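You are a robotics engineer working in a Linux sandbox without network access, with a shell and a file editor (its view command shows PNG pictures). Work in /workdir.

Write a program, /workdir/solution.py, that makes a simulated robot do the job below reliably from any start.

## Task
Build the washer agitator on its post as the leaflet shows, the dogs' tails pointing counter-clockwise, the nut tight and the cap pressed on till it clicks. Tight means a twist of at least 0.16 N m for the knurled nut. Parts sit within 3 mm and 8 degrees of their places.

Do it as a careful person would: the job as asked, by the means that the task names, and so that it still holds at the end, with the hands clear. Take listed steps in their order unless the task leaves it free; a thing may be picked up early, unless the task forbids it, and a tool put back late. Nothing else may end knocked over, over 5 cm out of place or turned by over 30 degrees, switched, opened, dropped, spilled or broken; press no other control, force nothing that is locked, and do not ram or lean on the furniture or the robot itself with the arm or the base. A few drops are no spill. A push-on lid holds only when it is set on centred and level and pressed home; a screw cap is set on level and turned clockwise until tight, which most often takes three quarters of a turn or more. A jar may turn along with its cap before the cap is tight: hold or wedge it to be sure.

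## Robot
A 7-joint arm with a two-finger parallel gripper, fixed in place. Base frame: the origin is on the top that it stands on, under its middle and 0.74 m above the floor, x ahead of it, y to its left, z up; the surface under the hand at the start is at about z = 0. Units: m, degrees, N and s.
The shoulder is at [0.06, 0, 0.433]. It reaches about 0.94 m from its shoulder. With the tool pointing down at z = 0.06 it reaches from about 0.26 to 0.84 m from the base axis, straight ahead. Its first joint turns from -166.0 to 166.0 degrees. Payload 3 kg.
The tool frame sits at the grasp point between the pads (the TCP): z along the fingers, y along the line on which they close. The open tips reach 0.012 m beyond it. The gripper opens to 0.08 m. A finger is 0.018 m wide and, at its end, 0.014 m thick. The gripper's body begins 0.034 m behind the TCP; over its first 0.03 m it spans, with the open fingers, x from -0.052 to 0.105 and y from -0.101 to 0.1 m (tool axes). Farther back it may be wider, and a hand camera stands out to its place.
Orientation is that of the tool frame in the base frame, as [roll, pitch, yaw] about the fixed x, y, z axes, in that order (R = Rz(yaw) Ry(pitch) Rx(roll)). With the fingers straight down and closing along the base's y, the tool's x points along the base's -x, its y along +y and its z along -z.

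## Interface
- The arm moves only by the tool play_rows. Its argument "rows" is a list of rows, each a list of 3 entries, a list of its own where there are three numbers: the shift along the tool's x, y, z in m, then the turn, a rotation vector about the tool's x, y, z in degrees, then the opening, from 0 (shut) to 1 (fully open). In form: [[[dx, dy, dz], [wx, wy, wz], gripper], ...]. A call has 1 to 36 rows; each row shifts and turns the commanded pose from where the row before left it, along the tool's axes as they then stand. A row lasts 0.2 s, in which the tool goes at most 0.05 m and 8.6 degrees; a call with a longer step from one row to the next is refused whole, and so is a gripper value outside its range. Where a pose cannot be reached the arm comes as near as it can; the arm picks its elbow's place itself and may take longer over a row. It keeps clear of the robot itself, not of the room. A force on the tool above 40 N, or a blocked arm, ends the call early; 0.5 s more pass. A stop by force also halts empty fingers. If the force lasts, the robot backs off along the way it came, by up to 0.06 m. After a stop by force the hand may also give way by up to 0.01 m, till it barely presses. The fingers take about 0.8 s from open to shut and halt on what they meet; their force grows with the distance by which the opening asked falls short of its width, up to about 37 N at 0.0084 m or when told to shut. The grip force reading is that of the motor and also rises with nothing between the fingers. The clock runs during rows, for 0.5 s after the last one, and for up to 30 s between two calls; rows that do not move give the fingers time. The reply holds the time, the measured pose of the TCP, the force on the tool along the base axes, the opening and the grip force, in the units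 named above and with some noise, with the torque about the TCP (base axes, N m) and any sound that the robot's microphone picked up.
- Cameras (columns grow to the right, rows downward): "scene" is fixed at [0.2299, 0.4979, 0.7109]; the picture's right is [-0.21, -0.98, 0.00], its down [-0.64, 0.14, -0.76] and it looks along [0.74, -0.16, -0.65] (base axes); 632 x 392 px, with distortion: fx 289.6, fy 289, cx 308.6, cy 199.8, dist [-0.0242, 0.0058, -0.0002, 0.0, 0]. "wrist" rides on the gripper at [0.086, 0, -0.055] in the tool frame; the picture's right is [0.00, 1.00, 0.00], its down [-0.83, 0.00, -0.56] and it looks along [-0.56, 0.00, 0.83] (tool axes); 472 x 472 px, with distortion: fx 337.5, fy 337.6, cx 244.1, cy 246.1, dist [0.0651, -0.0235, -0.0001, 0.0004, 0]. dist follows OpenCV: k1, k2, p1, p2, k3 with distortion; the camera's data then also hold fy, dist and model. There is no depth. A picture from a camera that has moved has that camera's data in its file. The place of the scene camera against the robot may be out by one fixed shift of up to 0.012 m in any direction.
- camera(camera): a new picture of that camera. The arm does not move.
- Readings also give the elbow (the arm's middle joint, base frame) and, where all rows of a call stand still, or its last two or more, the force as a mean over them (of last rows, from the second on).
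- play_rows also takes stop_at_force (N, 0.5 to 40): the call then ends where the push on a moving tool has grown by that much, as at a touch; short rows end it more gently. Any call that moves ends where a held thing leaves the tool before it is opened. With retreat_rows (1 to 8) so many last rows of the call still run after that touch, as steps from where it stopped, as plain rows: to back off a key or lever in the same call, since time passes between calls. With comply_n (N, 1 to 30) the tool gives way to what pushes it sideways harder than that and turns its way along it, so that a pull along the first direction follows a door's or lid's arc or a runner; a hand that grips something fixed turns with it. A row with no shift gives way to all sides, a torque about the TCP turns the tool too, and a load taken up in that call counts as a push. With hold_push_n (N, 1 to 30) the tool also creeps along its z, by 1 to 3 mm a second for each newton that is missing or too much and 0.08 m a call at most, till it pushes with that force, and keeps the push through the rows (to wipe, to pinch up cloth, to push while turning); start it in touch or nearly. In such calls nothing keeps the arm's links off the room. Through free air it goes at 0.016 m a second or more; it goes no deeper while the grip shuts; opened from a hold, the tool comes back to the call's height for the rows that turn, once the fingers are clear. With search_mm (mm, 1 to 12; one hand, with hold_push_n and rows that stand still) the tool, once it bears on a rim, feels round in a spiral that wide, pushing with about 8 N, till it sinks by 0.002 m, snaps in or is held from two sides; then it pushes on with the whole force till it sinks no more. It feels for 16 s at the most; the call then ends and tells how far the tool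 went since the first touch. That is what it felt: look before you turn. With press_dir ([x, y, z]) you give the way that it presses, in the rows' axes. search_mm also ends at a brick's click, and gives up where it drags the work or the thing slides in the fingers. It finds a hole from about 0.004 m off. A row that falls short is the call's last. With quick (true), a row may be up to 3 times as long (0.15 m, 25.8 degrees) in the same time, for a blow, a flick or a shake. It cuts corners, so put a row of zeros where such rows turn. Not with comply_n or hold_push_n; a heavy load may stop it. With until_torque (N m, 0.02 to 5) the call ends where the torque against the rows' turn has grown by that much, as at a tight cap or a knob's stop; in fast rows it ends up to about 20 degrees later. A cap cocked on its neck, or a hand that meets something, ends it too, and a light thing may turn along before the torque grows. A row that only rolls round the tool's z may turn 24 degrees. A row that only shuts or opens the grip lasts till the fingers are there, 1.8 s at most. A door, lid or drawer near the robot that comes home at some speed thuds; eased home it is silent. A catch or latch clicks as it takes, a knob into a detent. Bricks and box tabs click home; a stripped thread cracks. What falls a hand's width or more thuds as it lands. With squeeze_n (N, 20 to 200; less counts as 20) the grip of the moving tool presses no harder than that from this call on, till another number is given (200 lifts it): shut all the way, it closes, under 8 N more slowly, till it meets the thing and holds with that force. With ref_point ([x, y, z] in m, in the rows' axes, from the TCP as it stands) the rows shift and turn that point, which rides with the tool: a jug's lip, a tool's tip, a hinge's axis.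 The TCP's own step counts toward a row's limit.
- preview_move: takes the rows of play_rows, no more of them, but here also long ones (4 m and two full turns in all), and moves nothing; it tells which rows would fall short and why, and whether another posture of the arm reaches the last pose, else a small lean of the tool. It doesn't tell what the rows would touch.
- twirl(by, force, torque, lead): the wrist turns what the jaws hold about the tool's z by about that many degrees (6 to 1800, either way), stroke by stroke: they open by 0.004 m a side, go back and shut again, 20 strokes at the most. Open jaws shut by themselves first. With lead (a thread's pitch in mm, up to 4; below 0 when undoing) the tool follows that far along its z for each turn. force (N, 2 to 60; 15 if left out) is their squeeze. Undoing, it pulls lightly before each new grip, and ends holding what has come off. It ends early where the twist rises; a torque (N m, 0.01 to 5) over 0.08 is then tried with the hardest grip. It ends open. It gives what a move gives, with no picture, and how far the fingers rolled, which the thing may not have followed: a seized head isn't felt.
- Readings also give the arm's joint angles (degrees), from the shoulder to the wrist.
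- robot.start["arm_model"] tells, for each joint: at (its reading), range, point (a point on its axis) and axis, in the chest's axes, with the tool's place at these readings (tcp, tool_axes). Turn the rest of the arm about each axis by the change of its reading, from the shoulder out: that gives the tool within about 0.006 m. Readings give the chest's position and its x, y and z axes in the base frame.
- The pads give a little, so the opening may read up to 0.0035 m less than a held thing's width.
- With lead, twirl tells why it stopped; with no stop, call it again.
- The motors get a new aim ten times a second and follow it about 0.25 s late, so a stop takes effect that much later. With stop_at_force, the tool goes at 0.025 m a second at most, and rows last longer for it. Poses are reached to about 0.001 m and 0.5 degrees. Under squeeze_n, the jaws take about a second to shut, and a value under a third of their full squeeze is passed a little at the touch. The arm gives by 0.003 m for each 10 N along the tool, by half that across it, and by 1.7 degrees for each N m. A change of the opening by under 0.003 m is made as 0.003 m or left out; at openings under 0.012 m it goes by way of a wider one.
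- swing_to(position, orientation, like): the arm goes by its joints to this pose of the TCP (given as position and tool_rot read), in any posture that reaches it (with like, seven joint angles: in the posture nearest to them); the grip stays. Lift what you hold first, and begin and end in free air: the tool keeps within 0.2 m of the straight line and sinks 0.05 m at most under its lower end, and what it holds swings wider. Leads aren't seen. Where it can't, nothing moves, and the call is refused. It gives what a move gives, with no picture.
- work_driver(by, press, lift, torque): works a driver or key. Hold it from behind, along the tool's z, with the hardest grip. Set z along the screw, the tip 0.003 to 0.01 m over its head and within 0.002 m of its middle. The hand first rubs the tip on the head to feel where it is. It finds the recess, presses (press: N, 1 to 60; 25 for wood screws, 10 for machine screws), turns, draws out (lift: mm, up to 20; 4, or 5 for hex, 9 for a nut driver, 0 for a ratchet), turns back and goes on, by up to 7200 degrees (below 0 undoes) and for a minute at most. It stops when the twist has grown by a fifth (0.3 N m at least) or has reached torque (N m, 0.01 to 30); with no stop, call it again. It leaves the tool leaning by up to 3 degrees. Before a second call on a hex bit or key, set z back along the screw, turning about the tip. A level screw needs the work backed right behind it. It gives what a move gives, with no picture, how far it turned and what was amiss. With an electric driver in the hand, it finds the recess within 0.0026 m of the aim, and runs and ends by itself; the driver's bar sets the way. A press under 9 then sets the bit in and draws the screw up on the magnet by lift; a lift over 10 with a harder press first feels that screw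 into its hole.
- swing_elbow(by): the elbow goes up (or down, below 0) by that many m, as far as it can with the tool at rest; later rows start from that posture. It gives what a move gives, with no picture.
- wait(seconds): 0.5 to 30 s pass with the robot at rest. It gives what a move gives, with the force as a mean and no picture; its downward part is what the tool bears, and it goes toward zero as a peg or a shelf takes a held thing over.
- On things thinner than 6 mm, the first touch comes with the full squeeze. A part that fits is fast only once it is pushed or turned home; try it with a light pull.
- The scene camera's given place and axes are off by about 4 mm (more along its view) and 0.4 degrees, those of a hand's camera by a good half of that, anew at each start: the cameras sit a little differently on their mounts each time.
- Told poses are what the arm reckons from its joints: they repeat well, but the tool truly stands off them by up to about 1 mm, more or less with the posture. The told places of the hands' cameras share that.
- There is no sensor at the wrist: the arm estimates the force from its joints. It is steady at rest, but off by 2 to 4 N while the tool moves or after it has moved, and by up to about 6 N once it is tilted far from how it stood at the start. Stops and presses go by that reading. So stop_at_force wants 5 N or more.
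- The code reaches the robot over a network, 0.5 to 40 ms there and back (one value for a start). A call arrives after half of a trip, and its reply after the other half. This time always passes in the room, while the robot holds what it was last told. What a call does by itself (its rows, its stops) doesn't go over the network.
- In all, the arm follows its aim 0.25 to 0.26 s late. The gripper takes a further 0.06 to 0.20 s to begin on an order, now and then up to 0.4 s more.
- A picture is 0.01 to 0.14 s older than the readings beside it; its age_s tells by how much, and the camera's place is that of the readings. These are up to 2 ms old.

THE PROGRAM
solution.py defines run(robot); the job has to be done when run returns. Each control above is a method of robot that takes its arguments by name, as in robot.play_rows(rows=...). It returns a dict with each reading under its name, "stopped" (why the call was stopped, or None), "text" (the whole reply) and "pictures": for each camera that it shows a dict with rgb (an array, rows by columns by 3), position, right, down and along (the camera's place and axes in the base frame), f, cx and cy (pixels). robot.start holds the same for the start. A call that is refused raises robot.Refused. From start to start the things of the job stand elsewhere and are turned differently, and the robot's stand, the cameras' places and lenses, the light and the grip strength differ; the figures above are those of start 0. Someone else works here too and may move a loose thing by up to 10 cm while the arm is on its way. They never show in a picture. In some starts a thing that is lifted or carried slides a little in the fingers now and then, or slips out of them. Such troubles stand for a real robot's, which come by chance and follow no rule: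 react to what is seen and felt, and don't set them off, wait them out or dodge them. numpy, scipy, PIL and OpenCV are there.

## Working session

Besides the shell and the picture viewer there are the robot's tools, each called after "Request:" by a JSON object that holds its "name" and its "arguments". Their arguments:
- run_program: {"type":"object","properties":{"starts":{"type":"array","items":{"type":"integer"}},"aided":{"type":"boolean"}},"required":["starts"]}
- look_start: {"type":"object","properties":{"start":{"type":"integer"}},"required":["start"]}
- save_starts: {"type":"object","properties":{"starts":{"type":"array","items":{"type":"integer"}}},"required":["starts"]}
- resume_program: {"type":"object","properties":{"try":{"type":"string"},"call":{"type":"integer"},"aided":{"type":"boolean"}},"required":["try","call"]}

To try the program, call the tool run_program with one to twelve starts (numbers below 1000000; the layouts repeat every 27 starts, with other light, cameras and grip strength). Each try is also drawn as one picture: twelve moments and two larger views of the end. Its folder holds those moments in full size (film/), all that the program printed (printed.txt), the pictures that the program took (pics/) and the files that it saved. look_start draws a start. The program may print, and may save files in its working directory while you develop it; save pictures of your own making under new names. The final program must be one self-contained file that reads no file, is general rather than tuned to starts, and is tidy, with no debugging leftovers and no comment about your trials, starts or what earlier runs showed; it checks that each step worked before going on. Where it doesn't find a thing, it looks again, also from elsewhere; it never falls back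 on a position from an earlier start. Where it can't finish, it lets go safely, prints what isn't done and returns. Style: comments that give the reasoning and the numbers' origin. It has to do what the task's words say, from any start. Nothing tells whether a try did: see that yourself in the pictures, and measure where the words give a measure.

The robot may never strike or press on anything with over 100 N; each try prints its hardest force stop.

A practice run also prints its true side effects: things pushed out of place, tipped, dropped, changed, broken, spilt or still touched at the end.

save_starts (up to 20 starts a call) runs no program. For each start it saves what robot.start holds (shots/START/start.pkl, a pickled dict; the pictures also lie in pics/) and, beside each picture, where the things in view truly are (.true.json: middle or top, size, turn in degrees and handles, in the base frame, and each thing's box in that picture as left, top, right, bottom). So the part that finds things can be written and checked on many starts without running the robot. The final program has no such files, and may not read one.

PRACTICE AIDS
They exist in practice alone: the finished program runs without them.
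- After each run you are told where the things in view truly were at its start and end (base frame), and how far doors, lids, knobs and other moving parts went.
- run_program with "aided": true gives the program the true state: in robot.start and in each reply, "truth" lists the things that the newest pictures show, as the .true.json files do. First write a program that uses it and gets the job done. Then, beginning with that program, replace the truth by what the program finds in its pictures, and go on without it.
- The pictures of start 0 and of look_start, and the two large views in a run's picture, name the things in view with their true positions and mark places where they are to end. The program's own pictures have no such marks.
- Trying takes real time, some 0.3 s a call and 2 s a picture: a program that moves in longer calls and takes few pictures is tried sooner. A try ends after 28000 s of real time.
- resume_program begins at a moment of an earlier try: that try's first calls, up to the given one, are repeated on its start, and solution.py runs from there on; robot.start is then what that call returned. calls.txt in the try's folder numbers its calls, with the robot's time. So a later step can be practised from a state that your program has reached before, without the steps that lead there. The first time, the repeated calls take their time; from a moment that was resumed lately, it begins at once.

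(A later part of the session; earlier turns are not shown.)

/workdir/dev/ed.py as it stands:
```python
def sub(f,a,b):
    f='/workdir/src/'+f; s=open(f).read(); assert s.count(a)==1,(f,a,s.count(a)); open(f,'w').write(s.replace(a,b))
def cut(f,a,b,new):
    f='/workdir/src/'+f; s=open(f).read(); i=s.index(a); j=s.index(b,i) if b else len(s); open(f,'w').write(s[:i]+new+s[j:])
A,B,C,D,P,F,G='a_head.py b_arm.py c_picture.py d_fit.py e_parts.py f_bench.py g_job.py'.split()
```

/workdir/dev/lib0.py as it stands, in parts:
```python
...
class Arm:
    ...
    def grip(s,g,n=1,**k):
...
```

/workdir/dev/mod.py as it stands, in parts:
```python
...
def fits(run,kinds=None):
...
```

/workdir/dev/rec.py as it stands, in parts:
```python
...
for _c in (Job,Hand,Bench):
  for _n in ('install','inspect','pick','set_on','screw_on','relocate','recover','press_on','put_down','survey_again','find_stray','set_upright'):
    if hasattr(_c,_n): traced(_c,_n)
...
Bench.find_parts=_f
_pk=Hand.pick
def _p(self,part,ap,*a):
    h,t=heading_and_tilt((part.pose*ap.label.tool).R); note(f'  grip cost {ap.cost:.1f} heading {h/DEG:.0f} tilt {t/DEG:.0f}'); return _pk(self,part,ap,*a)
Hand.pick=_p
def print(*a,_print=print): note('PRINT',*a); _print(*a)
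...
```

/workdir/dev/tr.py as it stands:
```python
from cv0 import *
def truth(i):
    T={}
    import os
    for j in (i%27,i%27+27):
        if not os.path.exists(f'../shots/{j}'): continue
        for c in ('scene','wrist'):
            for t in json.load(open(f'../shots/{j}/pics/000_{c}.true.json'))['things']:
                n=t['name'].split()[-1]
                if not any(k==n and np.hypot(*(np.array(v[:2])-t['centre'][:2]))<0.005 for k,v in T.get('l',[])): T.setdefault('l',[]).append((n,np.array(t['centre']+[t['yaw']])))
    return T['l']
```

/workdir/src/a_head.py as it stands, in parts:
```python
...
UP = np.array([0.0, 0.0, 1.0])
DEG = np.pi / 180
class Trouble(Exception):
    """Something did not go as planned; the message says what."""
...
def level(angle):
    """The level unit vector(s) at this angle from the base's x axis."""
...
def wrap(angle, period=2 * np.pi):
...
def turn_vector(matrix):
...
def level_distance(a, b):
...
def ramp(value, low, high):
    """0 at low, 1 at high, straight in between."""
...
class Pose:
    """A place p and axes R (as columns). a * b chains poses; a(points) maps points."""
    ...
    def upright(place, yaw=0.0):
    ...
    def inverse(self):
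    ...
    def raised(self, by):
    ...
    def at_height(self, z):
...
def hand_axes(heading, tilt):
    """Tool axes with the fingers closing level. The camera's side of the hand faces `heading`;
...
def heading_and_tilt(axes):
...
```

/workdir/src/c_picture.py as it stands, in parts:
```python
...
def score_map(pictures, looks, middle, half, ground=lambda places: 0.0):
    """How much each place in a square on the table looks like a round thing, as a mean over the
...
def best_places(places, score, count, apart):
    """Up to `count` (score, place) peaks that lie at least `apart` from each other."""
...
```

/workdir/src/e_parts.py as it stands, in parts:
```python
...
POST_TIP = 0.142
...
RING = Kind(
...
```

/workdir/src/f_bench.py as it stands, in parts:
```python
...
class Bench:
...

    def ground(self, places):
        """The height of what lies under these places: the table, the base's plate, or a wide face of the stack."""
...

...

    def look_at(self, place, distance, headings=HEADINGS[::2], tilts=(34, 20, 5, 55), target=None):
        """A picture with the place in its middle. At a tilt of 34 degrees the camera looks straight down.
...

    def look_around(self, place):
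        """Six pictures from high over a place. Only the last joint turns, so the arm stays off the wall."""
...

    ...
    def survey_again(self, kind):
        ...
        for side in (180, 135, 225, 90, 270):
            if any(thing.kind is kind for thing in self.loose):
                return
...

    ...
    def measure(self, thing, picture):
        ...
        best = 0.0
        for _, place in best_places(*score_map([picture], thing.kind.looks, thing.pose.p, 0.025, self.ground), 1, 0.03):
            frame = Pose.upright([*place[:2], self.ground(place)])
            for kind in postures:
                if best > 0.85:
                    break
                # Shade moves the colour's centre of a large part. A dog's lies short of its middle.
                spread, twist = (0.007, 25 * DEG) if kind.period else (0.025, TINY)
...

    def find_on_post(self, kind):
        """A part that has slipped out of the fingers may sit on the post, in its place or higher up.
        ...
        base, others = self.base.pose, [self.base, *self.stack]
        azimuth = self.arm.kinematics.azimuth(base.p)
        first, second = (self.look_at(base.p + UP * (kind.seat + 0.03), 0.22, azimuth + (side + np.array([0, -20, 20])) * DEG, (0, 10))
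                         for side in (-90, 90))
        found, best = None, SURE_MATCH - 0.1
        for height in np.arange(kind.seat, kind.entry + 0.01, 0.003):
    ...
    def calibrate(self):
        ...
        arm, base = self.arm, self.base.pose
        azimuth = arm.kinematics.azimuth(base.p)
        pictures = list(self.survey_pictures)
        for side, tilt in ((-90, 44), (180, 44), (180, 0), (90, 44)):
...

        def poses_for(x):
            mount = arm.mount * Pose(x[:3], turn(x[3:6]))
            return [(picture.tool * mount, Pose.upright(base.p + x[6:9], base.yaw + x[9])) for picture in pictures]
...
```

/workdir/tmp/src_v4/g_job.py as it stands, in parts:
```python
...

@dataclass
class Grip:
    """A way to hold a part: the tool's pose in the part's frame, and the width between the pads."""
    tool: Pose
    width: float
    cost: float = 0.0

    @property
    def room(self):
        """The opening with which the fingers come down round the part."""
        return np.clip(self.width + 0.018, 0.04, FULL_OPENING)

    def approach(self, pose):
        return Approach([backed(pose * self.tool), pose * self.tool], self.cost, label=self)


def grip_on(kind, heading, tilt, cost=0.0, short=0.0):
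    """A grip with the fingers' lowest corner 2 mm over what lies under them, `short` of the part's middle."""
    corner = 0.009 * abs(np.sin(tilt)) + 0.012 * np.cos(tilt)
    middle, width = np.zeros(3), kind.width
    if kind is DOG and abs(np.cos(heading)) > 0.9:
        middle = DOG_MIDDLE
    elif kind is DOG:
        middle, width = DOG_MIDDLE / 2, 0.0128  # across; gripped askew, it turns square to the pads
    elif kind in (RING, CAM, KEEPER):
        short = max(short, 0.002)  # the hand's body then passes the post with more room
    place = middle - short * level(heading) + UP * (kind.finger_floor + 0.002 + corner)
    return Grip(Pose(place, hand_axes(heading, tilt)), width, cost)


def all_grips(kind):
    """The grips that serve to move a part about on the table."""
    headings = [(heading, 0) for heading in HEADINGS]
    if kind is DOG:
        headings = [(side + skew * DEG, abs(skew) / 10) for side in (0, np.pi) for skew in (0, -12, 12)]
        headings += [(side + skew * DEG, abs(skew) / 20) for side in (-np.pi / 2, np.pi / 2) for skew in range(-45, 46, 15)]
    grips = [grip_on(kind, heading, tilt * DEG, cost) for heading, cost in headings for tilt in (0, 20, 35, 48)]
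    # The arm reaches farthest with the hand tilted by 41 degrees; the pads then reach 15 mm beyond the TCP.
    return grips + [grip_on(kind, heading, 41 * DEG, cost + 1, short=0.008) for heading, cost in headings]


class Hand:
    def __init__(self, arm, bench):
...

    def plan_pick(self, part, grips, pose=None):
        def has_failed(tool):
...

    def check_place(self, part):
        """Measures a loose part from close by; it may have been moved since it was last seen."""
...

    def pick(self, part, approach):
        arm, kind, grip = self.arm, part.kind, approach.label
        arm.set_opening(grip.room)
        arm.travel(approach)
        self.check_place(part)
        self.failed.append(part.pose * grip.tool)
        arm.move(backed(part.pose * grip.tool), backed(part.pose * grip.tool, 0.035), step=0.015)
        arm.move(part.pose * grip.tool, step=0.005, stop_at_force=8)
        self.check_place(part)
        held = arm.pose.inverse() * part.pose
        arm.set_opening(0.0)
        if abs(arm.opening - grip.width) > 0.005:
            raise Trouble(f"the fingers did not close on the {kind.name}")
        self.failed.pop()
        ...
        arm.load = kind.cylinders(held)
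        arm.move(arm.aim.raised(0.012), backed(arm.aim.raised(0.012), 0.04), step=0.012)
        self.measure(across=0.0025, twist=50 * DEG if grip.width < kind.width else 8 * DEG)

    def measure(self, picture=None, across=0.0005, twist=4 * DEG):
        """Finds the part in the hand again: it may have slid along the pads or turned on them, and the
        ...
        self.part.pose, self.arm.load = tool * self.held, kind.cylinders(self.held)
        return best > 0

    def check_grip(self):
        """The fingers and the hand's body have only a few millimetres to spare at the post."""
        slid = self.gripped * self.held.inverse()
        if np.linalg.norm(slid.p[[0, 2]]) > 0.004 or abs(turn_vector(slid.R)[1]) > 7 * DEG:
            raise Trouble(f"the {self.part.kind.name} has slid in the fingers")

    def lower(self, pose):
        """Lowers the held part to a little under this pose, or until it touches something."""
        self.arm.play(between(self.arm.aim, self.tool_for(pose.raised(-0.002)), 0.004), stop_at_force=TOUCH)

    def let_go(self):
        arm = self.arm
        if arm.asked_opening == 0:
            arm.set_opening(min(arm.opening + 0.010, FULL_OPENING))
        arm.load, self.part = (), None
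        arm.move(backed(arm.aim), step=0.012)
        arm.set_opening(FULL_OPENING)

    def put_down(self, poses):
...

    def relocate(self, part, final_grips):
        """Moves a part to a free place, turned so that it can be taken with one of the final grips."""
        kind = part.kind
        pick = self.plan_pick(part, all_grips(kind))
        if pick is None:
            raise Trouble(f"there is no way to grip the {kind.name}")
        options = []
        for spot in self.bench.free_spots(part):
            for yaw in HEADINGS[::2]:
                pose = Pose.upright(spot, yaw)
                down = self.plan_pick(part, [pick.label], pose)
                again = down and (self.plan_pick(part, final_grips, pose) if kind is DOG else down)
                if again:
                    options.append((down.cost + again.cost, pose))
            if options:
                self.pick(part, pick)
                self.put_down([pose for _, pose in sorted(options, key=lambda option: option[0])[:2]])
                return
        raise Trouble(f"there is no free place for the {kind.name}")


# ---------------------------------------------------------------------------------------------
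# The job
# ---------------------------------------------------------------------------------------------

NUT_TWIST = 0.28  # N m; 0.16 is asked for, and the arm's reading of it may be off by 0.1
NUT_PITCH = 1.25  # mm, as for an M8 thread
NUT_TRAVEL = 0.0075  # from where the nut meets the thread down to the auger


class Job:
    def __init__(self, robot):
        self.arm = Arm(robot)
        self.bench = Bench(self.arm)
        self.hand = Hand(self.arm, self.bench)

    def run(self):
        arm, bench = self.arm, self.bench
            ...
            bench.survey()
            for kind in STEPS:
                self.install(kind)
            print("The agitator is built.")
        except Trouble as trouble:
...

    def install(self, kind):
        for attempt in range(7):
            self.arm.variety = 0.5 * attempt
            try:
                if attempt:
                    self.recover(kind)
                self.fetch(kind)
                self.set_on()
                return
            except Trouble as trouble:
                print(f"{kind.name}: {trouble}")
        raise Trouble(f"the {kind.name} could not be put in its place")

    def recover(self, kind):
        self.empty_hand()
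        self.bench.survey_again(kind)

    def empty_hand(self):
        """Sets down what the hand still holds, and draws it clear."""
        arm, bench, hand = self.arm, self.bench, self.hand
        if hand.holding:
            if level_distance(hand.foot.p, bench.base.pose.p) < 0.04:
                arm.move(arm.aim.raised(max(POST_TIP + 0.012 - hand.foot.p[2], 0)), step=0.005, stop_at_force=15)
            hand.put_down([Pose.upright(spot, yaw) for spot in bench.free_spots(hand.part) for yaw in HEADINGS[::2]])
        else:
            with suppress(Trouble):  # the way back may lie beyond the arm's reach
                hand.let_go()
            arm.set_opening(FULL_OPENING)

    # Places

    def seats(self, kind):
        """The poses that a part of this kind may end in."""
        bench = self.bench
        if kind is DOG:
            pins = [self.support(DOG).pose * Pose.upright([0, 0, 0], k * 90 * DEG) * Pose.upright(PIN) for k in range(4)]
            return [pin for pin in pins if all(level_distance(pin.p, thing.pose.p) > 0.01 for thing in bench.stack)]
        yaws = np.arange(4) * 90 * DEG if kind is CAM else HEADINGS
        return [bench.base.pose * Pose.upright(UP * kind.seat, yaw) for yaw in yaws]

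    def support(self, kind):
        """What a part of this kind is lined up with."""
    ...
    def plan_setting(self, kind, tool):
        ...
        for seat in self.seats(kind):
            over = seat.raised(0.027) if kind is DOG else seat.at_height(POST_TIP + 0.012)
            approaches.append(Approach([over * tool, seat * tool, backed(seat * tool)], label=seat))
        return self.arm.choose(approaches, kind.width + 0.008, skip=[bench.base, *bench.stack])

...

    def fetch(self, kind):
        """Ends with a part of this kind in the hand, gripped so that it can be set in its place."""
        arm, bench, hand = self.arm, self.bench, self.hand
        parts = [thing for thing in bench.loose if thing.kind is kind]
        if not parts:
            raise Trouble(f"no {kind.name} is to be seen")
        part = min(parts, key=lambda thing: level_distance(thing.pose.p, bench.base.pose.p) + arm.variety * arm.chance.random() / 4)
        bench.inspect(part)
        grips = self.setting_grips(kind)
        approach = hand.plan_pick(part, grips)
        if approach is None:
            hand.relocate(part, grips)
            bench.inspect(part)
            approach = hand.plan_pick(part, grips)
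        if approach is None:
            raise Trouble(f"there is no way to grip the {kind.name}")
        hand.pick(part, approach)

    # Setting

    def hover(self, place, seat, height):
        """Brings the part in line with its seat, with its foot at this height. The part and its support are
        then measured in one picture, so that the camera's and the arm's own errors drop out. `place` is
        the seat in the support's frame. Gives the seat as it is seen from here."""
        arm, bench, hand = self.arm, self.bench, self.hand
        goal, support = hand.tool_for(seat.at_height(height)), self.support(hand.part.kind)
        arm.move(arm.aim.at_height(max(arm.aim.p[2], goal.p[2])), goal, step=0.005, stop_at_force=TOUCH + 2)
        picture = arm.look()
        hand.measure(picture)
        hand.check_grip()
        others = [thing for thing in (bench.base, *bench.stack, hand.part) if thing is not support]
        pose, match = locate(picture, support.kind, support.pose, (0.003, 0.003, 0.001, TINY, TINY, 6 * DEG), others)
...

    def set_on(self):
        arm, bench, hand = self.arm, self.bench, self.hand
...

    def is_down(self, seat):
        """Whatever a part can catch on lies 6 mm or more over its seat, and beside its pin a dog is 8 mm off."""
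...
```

```bash
cd /workdir/dev; cat > t22.py <<'E'
from mod import *
import mod,sys,re
def scores(f):
    pic=f['picture']; out=[]
    c=f['pose'](DOG.middle)*[1,1,0]+UP*f['pose'].p[2]
    place=best_places(*score_map([pic],DOG.looks,c,0.025),1,0.03)[0][1]; frame=Pose.upright([*place[:2],c[2]])
    for kind in (DOG,)+FALLEN[:3]:
        out.append(max(mod.locate(pic,kind,frame*Pose.upright([0,0,0],yaw)*Pose.upright(-0.7*np.array(kind.middle)),(0.007,0.007,TINY,TINY,TINY,25*DEG),f['others'],frame)[1] for yaw in np.arange(8)*45*DEG))
    return out
R=[]
for run in ('025_start7','025_start12','025_start3','025_start13'):
    for f in fits(run,['ratchet dog']):
        d=np.linalg.norm(f['picture'].camera.p-f['pose'].p)
        if f['who']=='check_place' and d>0.13 and f['match']>0.35:
            T=min([x for x in f['truth'] if x['name']=='ratchet dog'],key=lambda x:level_distance(x['centre'],f['pose'].p))
            print(run,f['k'],T['tilt'],round(heading_and_tilt(f['picture'].tool.R)[1]/DEG),np.round(scores(f),2))
E
python3 t22.py
```

```text
025_start7 78 0 10 [1.   0.52 0.53 0.85]
025_start7 104 0 35 [1.   0.57 0.56 0.83]
025_start7 130 0 22 [0.97 0.63 0.64 0.83]
025_start7 162 0 41 [0.93 0.56 0.57 0.76]
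025_start7 193 90 35 [0.48 1.   1.   0.47]
025_start7 211 90 10 [0.48 0.99 0.89 0.5 ]
025_start7 249 90 10 [0.5  0.95 0.83 0.49]
025_start7 296 90 10 [0.49 0.98 0.91 0.48]
025_start7 335 0 10 [1.   0.51 0.52 0.85]
025_start12 101 0 0 [0.96 0.59 0.51 0.79]
025_start12 118 0 35 [0.92 0.56 0.61 0.75]
025_start12 145 0 35 [1.   0.69 0.59 0.85]
025_start12 171 0 35 [0.96 0.62 0.69 0.81]
025_start12 197 0 10 [0.92 0.46 0.47 0.76]
025_start3 82 0 0 [0.98 0.6  0.59 0.86]
025_start3 99 0 35 [0.98 0.63 0.58 0.75]
025_start3 127 0 20 [0.87 0.57 0.59 0.68]
025_start3 144 0 35 [0.96 0.55 0.53 0.85]
025_start3 170 0 20 [1.   0.65 0.61 0.89]
025_start3 187 0 35 [1.   0.57 0.67 0.87]
025_start3 213 0 35 [1.   0.64 0.63 0.85]
025_start3 230 0 10 [0.99 0.56 0.54 0.82]
025_start13 81 0 35 [0.89 0.53 0.56 0.72]
025_start13 108 0 35 [0.81 0.6  0.56 0.66]
025_start13 134 0 35 [0.98 0.56 0.47 0.87]
025_start13 160 0 10 [0.96 0.51 0.5  0.76]
```

```bash
cd /workdir/dev; python3 - <<'E'
from ed import *
cut(F,'''    def look_at(self''','''    def look_around''','''    def look_at(self, place, distance, tilts=(34, 20, 5, 55), facing=None, target=None):
        """A picture with the place in its middle, at the first of these tilts if that is easy. At 34 degrees the
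        camera looks straight down. `facing` rates the headings. Views past things in front of the target are avoided."""
        poses, costs, others = [], [], self.arm.room.points([target])
        for heading, tilt in itertools.product(HEADINGS, tilts):
            camera = Pose(np.zeros(3), hand_axes(heading, tilt * DEG)) * self.arm.mount
            eye = place - distance * camera.R[:, 2]
            poses.append(Pose(eye - camera.p, hand_axes(heading, tilt * DEG)))
            hidden = target and ramp(-distance_to_line(others, eye, place + UP * 0.012), -target.kind.radius - 0.01, 0)
            costs.append(abs(tilts[0] - tilt) / 30 + 5 * (hidden or 0) + (facing(heading) if facing else 0))
        self.go(poses, costs)
        return self.arm.look()

    def look_at_base(self, side, tilt, height=0.05):
        """A picture of the base, with the hand's camera side turned by `side` from the arm's own direction."""
        base = self.base.pose.p
        wanted = self.arm.kinematics.azimuth(base) + side * DEG
        return self.look_at(base + UP * height, 0.23, (tilt,), lambda heading: 4 * wrap(heading - wanted) ** 2)

''')
cut(F,'''    def measure(self''','''        for _, place in best_places(*score_map([picture], thing''','''    def measure(self, thing, picture, postures):
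        """Finds a loose thing near where it was last seen, and in which of these postures. Tells whether it is there."""
        others = [other for other in (self.base, *self.stack, *self.loose) if other is not thing and other.kind.height > 0.03]
        best = 0.0
''')
sub(F,'''                if best > 0.85:
                    break
''','')
cut(F,'''        return best

    def inspect''','''    def find_on_post''','''        return best > 0

    def inspect(self, part):
        """Looks at a loose part from above, and measures it and its neighbours. Whether a small part has
        fallen over shows surely only from close by and from its side."""
        postures = [kind for kind in dict.fromkeys(STEPS + FALLEN) if kind.name == part.kind.name]
        picture = self.look_at(part.pose.p + UP * part.kind.height / 2, 0.26, target=part)
        found = self.measure(part, picture, postures)
        for thing in self.loose:
            if thing is not part and level_distance(thing.pose.p, part.pose.p) < 0.13:
                self.measure(thing, picture, [thing.kind])
        if found and len(postures) > 1:
            picture = self.look_at(part.pose(part.kind.middle), 0.16, (0, 15, 34, 50),
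                                   lambda heading: 2 * abs(np.sin(heading - part.pose.yaw)) * bool(part.kind.period), part)
            found = self.measure(part, picture, postures)
        if not found:
            self.let_downs.append((part.kind, part.pose.p))
            raise Trouble(f"the {part.kind.name} is not where it was")

''')
cut(F,'''        azimuth = self.arm.kinematics.azimuth(base.p)
        first, second''','''        found, best =''','''        first, second = (self.look_at_base(side, 0, kind.seat + kind.height) for side in (-90, 90))
''')
cut(F,'''        azimuth = arm.kinematics.azimuth(base.p)
        pictures = list''','''        def poses_for(x):
            mount''','''        pictures = self.survey_pictures + [self.look_at_base(*view) for view in ((-90, 44), (180, 44), (180, 0), (90, 44))]

''')
sub(F,'''            if any(thing.kind is kind for thing in self.loose):''','''            if self.lying_about(kind):''')
sub(F,'''    def ground(self''','''    def lying_about(self, kind):
        return [thing for thing in self.loose if thing.kind.name == kind.name]

    def over_base(self, place):
        return level_distance(place, self.base.pose.p) < 0.05

    def ground(self''')

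cut(G,'''@dataclass
class Grip''','''class Hand:''','''@dataclass
class Grip:
    """A way to hold a part: the tool's pose in the part's frame, the width between the pads, and the
    opening with which the fingers come down round the part."""
    tool: Pose
    width: float
    room: float
    cost: float = 0.0

    def approach(self, pose):
        return Approach([backed(pose * self.tool), pose * self.tool], self.cost, label=self)


def finger_depth(tilt):
    """How far the fingers' lowest corner lies under the TCP."""
    return 0.009 * abs(np.sin(tilt)) + 0.012 * np.cos(tilt)


def grip_on(kind, heading, tilt, cost=0.0, short=0.0):
    """A grip with the fingers' lowest corner 2 mm over what lies under them, `short` of the part's middle."""
    middle, width = np.array(kind.middle), kind.width
    if kind.across and abs(np.cos(heading)) < 0.9:
        middle, width = middle / 2, kind.across  # gripped askew, the part turns square to the pads
    elif kind in (RING, CAM, KEEPER):
        short = max(short, 0.002)  # the hand's body then passes the post with more room
    place = middle - short * level(heading) + UP * (kind.finger_floor + 0.002 + finger_depth(tilt))
    return Grip(Pose(place, hand_axes(heading, tilt)), width, min(kind.width + 0.018, FULL_OPENING), cost)


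def all_grips(kind):
    """The grips that serve to move a part about on the table."""
    headings = [(heading, 0) for heading in HEADINGS]
    if kind.across:
        headings = [(side + skew * DEG, abs(skew) / 10) for side in (0, np.pi) for skew in (0, -12, 12)]
        headings += [(side + skew * DEG, abs(skew) / 20) for side in (-np.pi / 2, np.pi / 2) for skew in range(-45, 46, 15)]
    grips = [grip_on(kind, heading, tilt * DEG, cost) for heading, cost in headings for tilt in (0, 20, 35, 48)]
    # The arm reaches farthest with the hand tilted by 41 degrees; the pads then reach 15 mm beyond the TCP.
    return grips + [grip_on(kind, heading, 41 * DEG, cost + 1, short=0.008) for heading, cost in headings]


def cramped(grip):
    """The grip made higher and narrower, for a part that lies close to other things."""
    return replace(grip, tool=grip.tool.raised(0.003), room=grip.room - 0.010)


def righting_grips(kind):
    """Grips from which the hand can tilt by 70 degrees, so as to roll a fallen part over its edge. On the table
    the hand's body allows tilts up to 48 degrees, and the camera those down to -30."""
    return [grip_on(kind, heading, (45 if np.cos(heading) * kind.roll > 0 else -25) * DEG) for heading in (0, np.pi)]


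''')
cut(G,'''    def plan_pick''','''    def check_place''','''    def plan_pick(self, part, grips, pose=None, skip=()):
        def has_failed(tool):
            return any(np.linalg.norm(tool.p - other.p) < 0.01 and np.linalg.norm(turn_vector(tool.R @ other.R.T)) < 20 * DEG
                       for other in self.failed)

        approaches = [grip.approach(pose or part.pose) for grip in grips]
        approaches = [approach for approach in approaches if not has_failed(approach.poses[-1])]
        return self.arm.choose(approaches, grips[0].room, [part, *skip]) if approaches else None

''')
sub(G,'''    def pick(self, part, approach):
''','''    def grasp(self, part, approach):
''')
cut(G,'''        arm.move(arm.aim.raised(0.012), backed(''','''    def measure(''','''
    def pick(self, part, approach):
        arm = self.arm
        self.grasp(part, approach)
        self.lift_off_post()
        arm.move(arm.aim.raised(0.012), backed(arm.aim.raised(0.012), 0.04), step=0.012)
        self.measure(across=0.0025, twist=50 * DEG if approach.label.width < part.kind.width else 8 * DEG)

    def lift_off_post(self):
        if self.bench.over_base(self.foot.p):
            self.arm.move(self.arm.aim.raised(max(POST_TIP + 0.005 - self.foot.p[2], 0)), step=0.005, stop_at_force=12)

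''')
cut(G,'''    def relocate(self''','''

# -----''','''    def relocate(self, part, final_grips):
        """Moves a part to a free place, turned so that it can be taken with one of the final grips."""
        kind = part.kind
        pick = self.plan_pick(part, all_grips(kind)) or self.plan_pick(part, [cramped(grip) for grip in all_grips(kind)])
        if pick is None:
            raise Trouble(f"there is no way to grip the {kind.name}")
        options = []
        for spot in self.bench.free_spots(part):
            for yaw in HEADINGS[::2]:
                pose = Pose.upright(spot, yaw)
                down = self.plan_pick(part, [pick.label], pose)
                again = down and (self.plan_pick(part, final_grips, pose) if kind.across else down)
                if again:
                    options.append((down.cost + again.cost, pose))
            if options:
                self.pick(part, pick)
                self.put_down([pose for _, pose in sorted(options, key=lambda option: option[0])[:2]])
                return
        raise Trouble(f"there is no free place for the {kind.name}")

    def take(self, part, grips):
        """Picks a part up with one of these grips; or, if none of them can reach it, moves it to where one can.
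        Tells whether it is in the hand."""
        approach = self.plan_pick(part, grips)
        if approach is None:
            self.relocate(part, grips)
        else:
            self.pick(part, approach)
        return approach is not None

    def roll_over(self):
        """Sets the held part down rolled by 70 degrees about its y axis; it tips the rest of the way by itself."""
        tilt = heading_and_tilt(self.arm.aim.R)[1]
        tilt -= np.sign(tilt) * 70 * DEG
        self.put_down([Pose(spot + UP * (finger_depth(tilt) + 0.003), hand_axes(heading, tilt)) * self.held
                       for spot in self.bench.free_spots(self.part) for heading in HEADINGS[::2]])
''')
cut(G,'''            for kind in STEPS:
                self.install''','''            print("The agit''','''            while len(bench.stack) < len(STEPS):
                self.install(STEPS[len(bench.stack)])
''')
cut(G,'''    def install(self''','''    # Places''','''    def install(self, kind):
        """Puts one part in its place. After any trouble the hand is emptied and the part is sought anew."""
        for attempt in range(8):
            self.arm.variety = 0.5 * attempt
            try:
                part = None
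                if attempt:
                    self.empty_hand()
                    part = self.resume_on_post(kind)
                    if part is None:
                        self.bench.survey_again(kind)
                if part is None:
                    part = self.fetch(kind)
                    self.set_on(self.carry_to_post())
                self.bench.forget(part)
                self.bench.stack.append(part)
                self.bench.put(part)
                return
            except Trouble as trouble:
                print(f"{kind.name}: {trouble}")
        raise Trouble(f"the {kind.name} could not be put in its place")

    def empty_hand(self):
        """Sets down what the hand still holds, and draws it clear."""
        bench, hand = self.bench, self.hand
        if hand.holding:
            with suppress(Trouble):
                hand.lift_off_post()
            if not bench.over_base(hand.foot.p) or hand.foot.p[2] > POST_TIP:  # what is fast on the post stays there
                hand.put_down([Pose.upright(spot, yaw) for spot in bench.free_spots(hand.part) for yaw in HEADINGS[::2]])
                return
        with suppress(Trouble):  # the way back may lie beyond the arm's reach
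            hand.let_go()
        self.arm.set_opening(FULL_OPENING)

    def resume_on_post(self, kind):
        """Finishes the setting of a part that was left on the post, and gives it; or None if there is none."""
        bench, hand = self.bench, self.hand
        part = None if kind is DOG else bench.find_on_post(kind)
        if part is None or (self.is_in_place(part) and kind is not NUT):  # a nut's tightness doesn't show
            return part
        approach = hand.plan_pick(part, self.setting_grips(kind), skip=[bench.base, *bench.stack])
        if approach is None:
            raise Trouble(f"there is no way to grip the {kind.name} on the post")
        hand.grasp(part, approach)
        self.set_on(self.nearest_seat(part))
        return part

''')
sub(G,'''    def support(self, kind):''','''    def nearest_seat(self, part):
        return min(self.seats(part.kind), key=lambda seat: level_distance(seat.p, part.pose.p) + 0.001 * abs(wrap(seat.yaw - part.pose.yaw)))

    def is_in_place(self, part):
        """The task allows 3 mm and 8 degrees; a part that is caught on something is 6 mm or more off."""
        off = self.nearest_seat(part).inverse() * part.pose
        return (np.hypot(*off.p[:2]) < 0.0028 and abs(off.p[2]) < 0.003 and off.lean < 5 * DEG
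                and (not part.kind.period or abs(off.yaw) < 6 * DEG))

    def support(self, kind):''')
sub(G,'''            over = seat.raised(0.027) if kind is DOG else seat.at_height(POST_TIP + 0.012)
            approaches.append(Approach([over * tool, seat * tool, backed(seat * tool)], label=seat))
''','''            approaches.append(Approach([seat.at_height(POST_TIP + 0.012) * tool, seat * tool, backed(seat * tool)], label=seat))
''')
cut(G,'''    def fetch(self''','''    # Setting''','''    def fetch(self, kind):
        """Gives a part of this kind, which is then in the hand, gripped so that it can be set in its place."""
        arm, bench, hand = self.arm, self.bench, self.hand
        if not bench.lying_about(kind):
            raise Trouble(f"no {kind.name} is to be seen")
        part = min(bench.lying_about(kind),
                   key=lambda thing: level_distance(thing.pose.p, bench.base.pose.p) + arm.variety * arm.chance.random() / 4)
        for _ in range(8):  # moving it aside and righting it take up to five rounds
            bench.inspect(part)
            if part.kind.roll:
                if hand.take(part, righting_grips(part.kind)):
                    hand.roll_over()
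            elif hand.take(part, self.setting_grips(kind)):
                return part
        raise Trouble(f"the {kind.name} can't be gripped the right way")

    def carry_to_post(self):
        """Brings the held part over its seat, which it gives."""
        hand, kind = self.hand, self.hand.part.kind
        hand.check_grip()
        approach = self.plan_setting(kind, hand.held.inverse())
        if approach is None:
            raise Trouble(f"there is no way to bring the {kind.name} to its place")
        self.arm.travel(approach)
        return approach.label

''')
sub(G,'''        hand.measure(picture)
        hand.check_grip()
''','''        if not hand.measure(picture) and height > POST_TIP + 0.005:  # lower down, the post may hide a dog
            raise Trouble(f"the {hand.part.kind.name} can't be made out in the hand")
        hand.check_grip()
''')
cut(G,'''    def set_on(self''','''    def is_down''','''    def set_on(self, seat):
        """Lowers the held part to its seat, fixes it there, lets go and looks whether it has stayed."""
        arm, bench, hand = self.arm, self.bench, self.hand
        part, kind = hand.part, hand.part.kind
        place = self.support(kind).pose.inverse() * seat
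        if hand.foot.p[2] > POST_TIP + 0.005:
            seat = self.hover(place, seat, hand.foot.p[2])
        for attempt in range(3):
            if attempt or hand.foot.p[2] > kind.entry:
                seat = self.hover(place, seat, kind.entry + 0.004)
            if {NUT: self.screw_on, CAP: self.press_on}.get(kind, self.slide_on)(seat, attempt):
                break
        else:
            raise Trouble(f"the {kind.name} does not go down to its place")
        hand.let_go()
        others = [bench.base, *bench.stack]
        if kind is DOG:
            ranges = (0.004, 0.004, TINY, TINY, TINY, 20 * DEG)
            picture = bench.look_at(seat(DOG.middle), 0.19, facing=lambda heading: 0.3 * wrap(heading - heading_and_tilt(arm.aim.R)[0]) ** 2)
        else:
            ranges, picture = (0.001, 0.001, 0.008, TINY, TINY, 6 * DEG if kind.period else TINY), arm.look()
        part.pose, match = locate(picture, kind, seat, ranges, others)
        if match < GOOD_MATCH or not self.is_in_place(part):
            raise Trouble(f"the {kind.name} has not stayed in its place")

''')
E
grep -n "rec\b" /dev/null; sed -i "s/'install','inspect','pick','set_on','screw_on','relocate','recover','press_on','put_down','survey_again','find_stray','set_upright'/'install','inspect','pick','set_on','screw_on','relocate','empty_hand','press_on','put_down','survey_again','resume_on_post','roll_over'/; s/_pk=Hand.pick/_pk=Hand.grasp/; s/Hand.pick=_p/Hand.grasp=_p/" rec.py; cd ..; dev/build.sh dev/rec.py; sed -n '/^class Job/,/# Places/p' src/g_job.py | head -30
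```

```text
1730 solution.py
class Job:
    def __init__(self, robot):
        self.arm = Arm(robot)
        self.bench = Bench(self.arm)
        self.hand = Hand(self.arm, self.bench)

    def run(self):
        arm, bench = self.arm, self.bench
        try:
            bench.survey()
            while len(bench.stack) < len(STEPS):
                self.install(STEPS[len(bench.stack)])
            print("The agitator is built.")
        except Trouble as trouble:
            print(f"Stopped, because {trouble}. Not done: {', '.join(kind.name for kind in STEPS[len(bench.stack):])}.")
            with suppress(Trouble):
                self.empty_hand()
        with suppress(Trouble):
            arm.move(arm.aim.raised(0.05))

    def install(self, kind):
        """Puts one part in its place. After any trouble the hand is emptied and the part is sought anew."""
        for attempt in range(8):
            self.arm.variety = 0.5 * attempt
            try:
                part = None
                if attempt:
                    self.empty_hand()
                    part = self.resume_on_post(kind)
                    if part is None:
```

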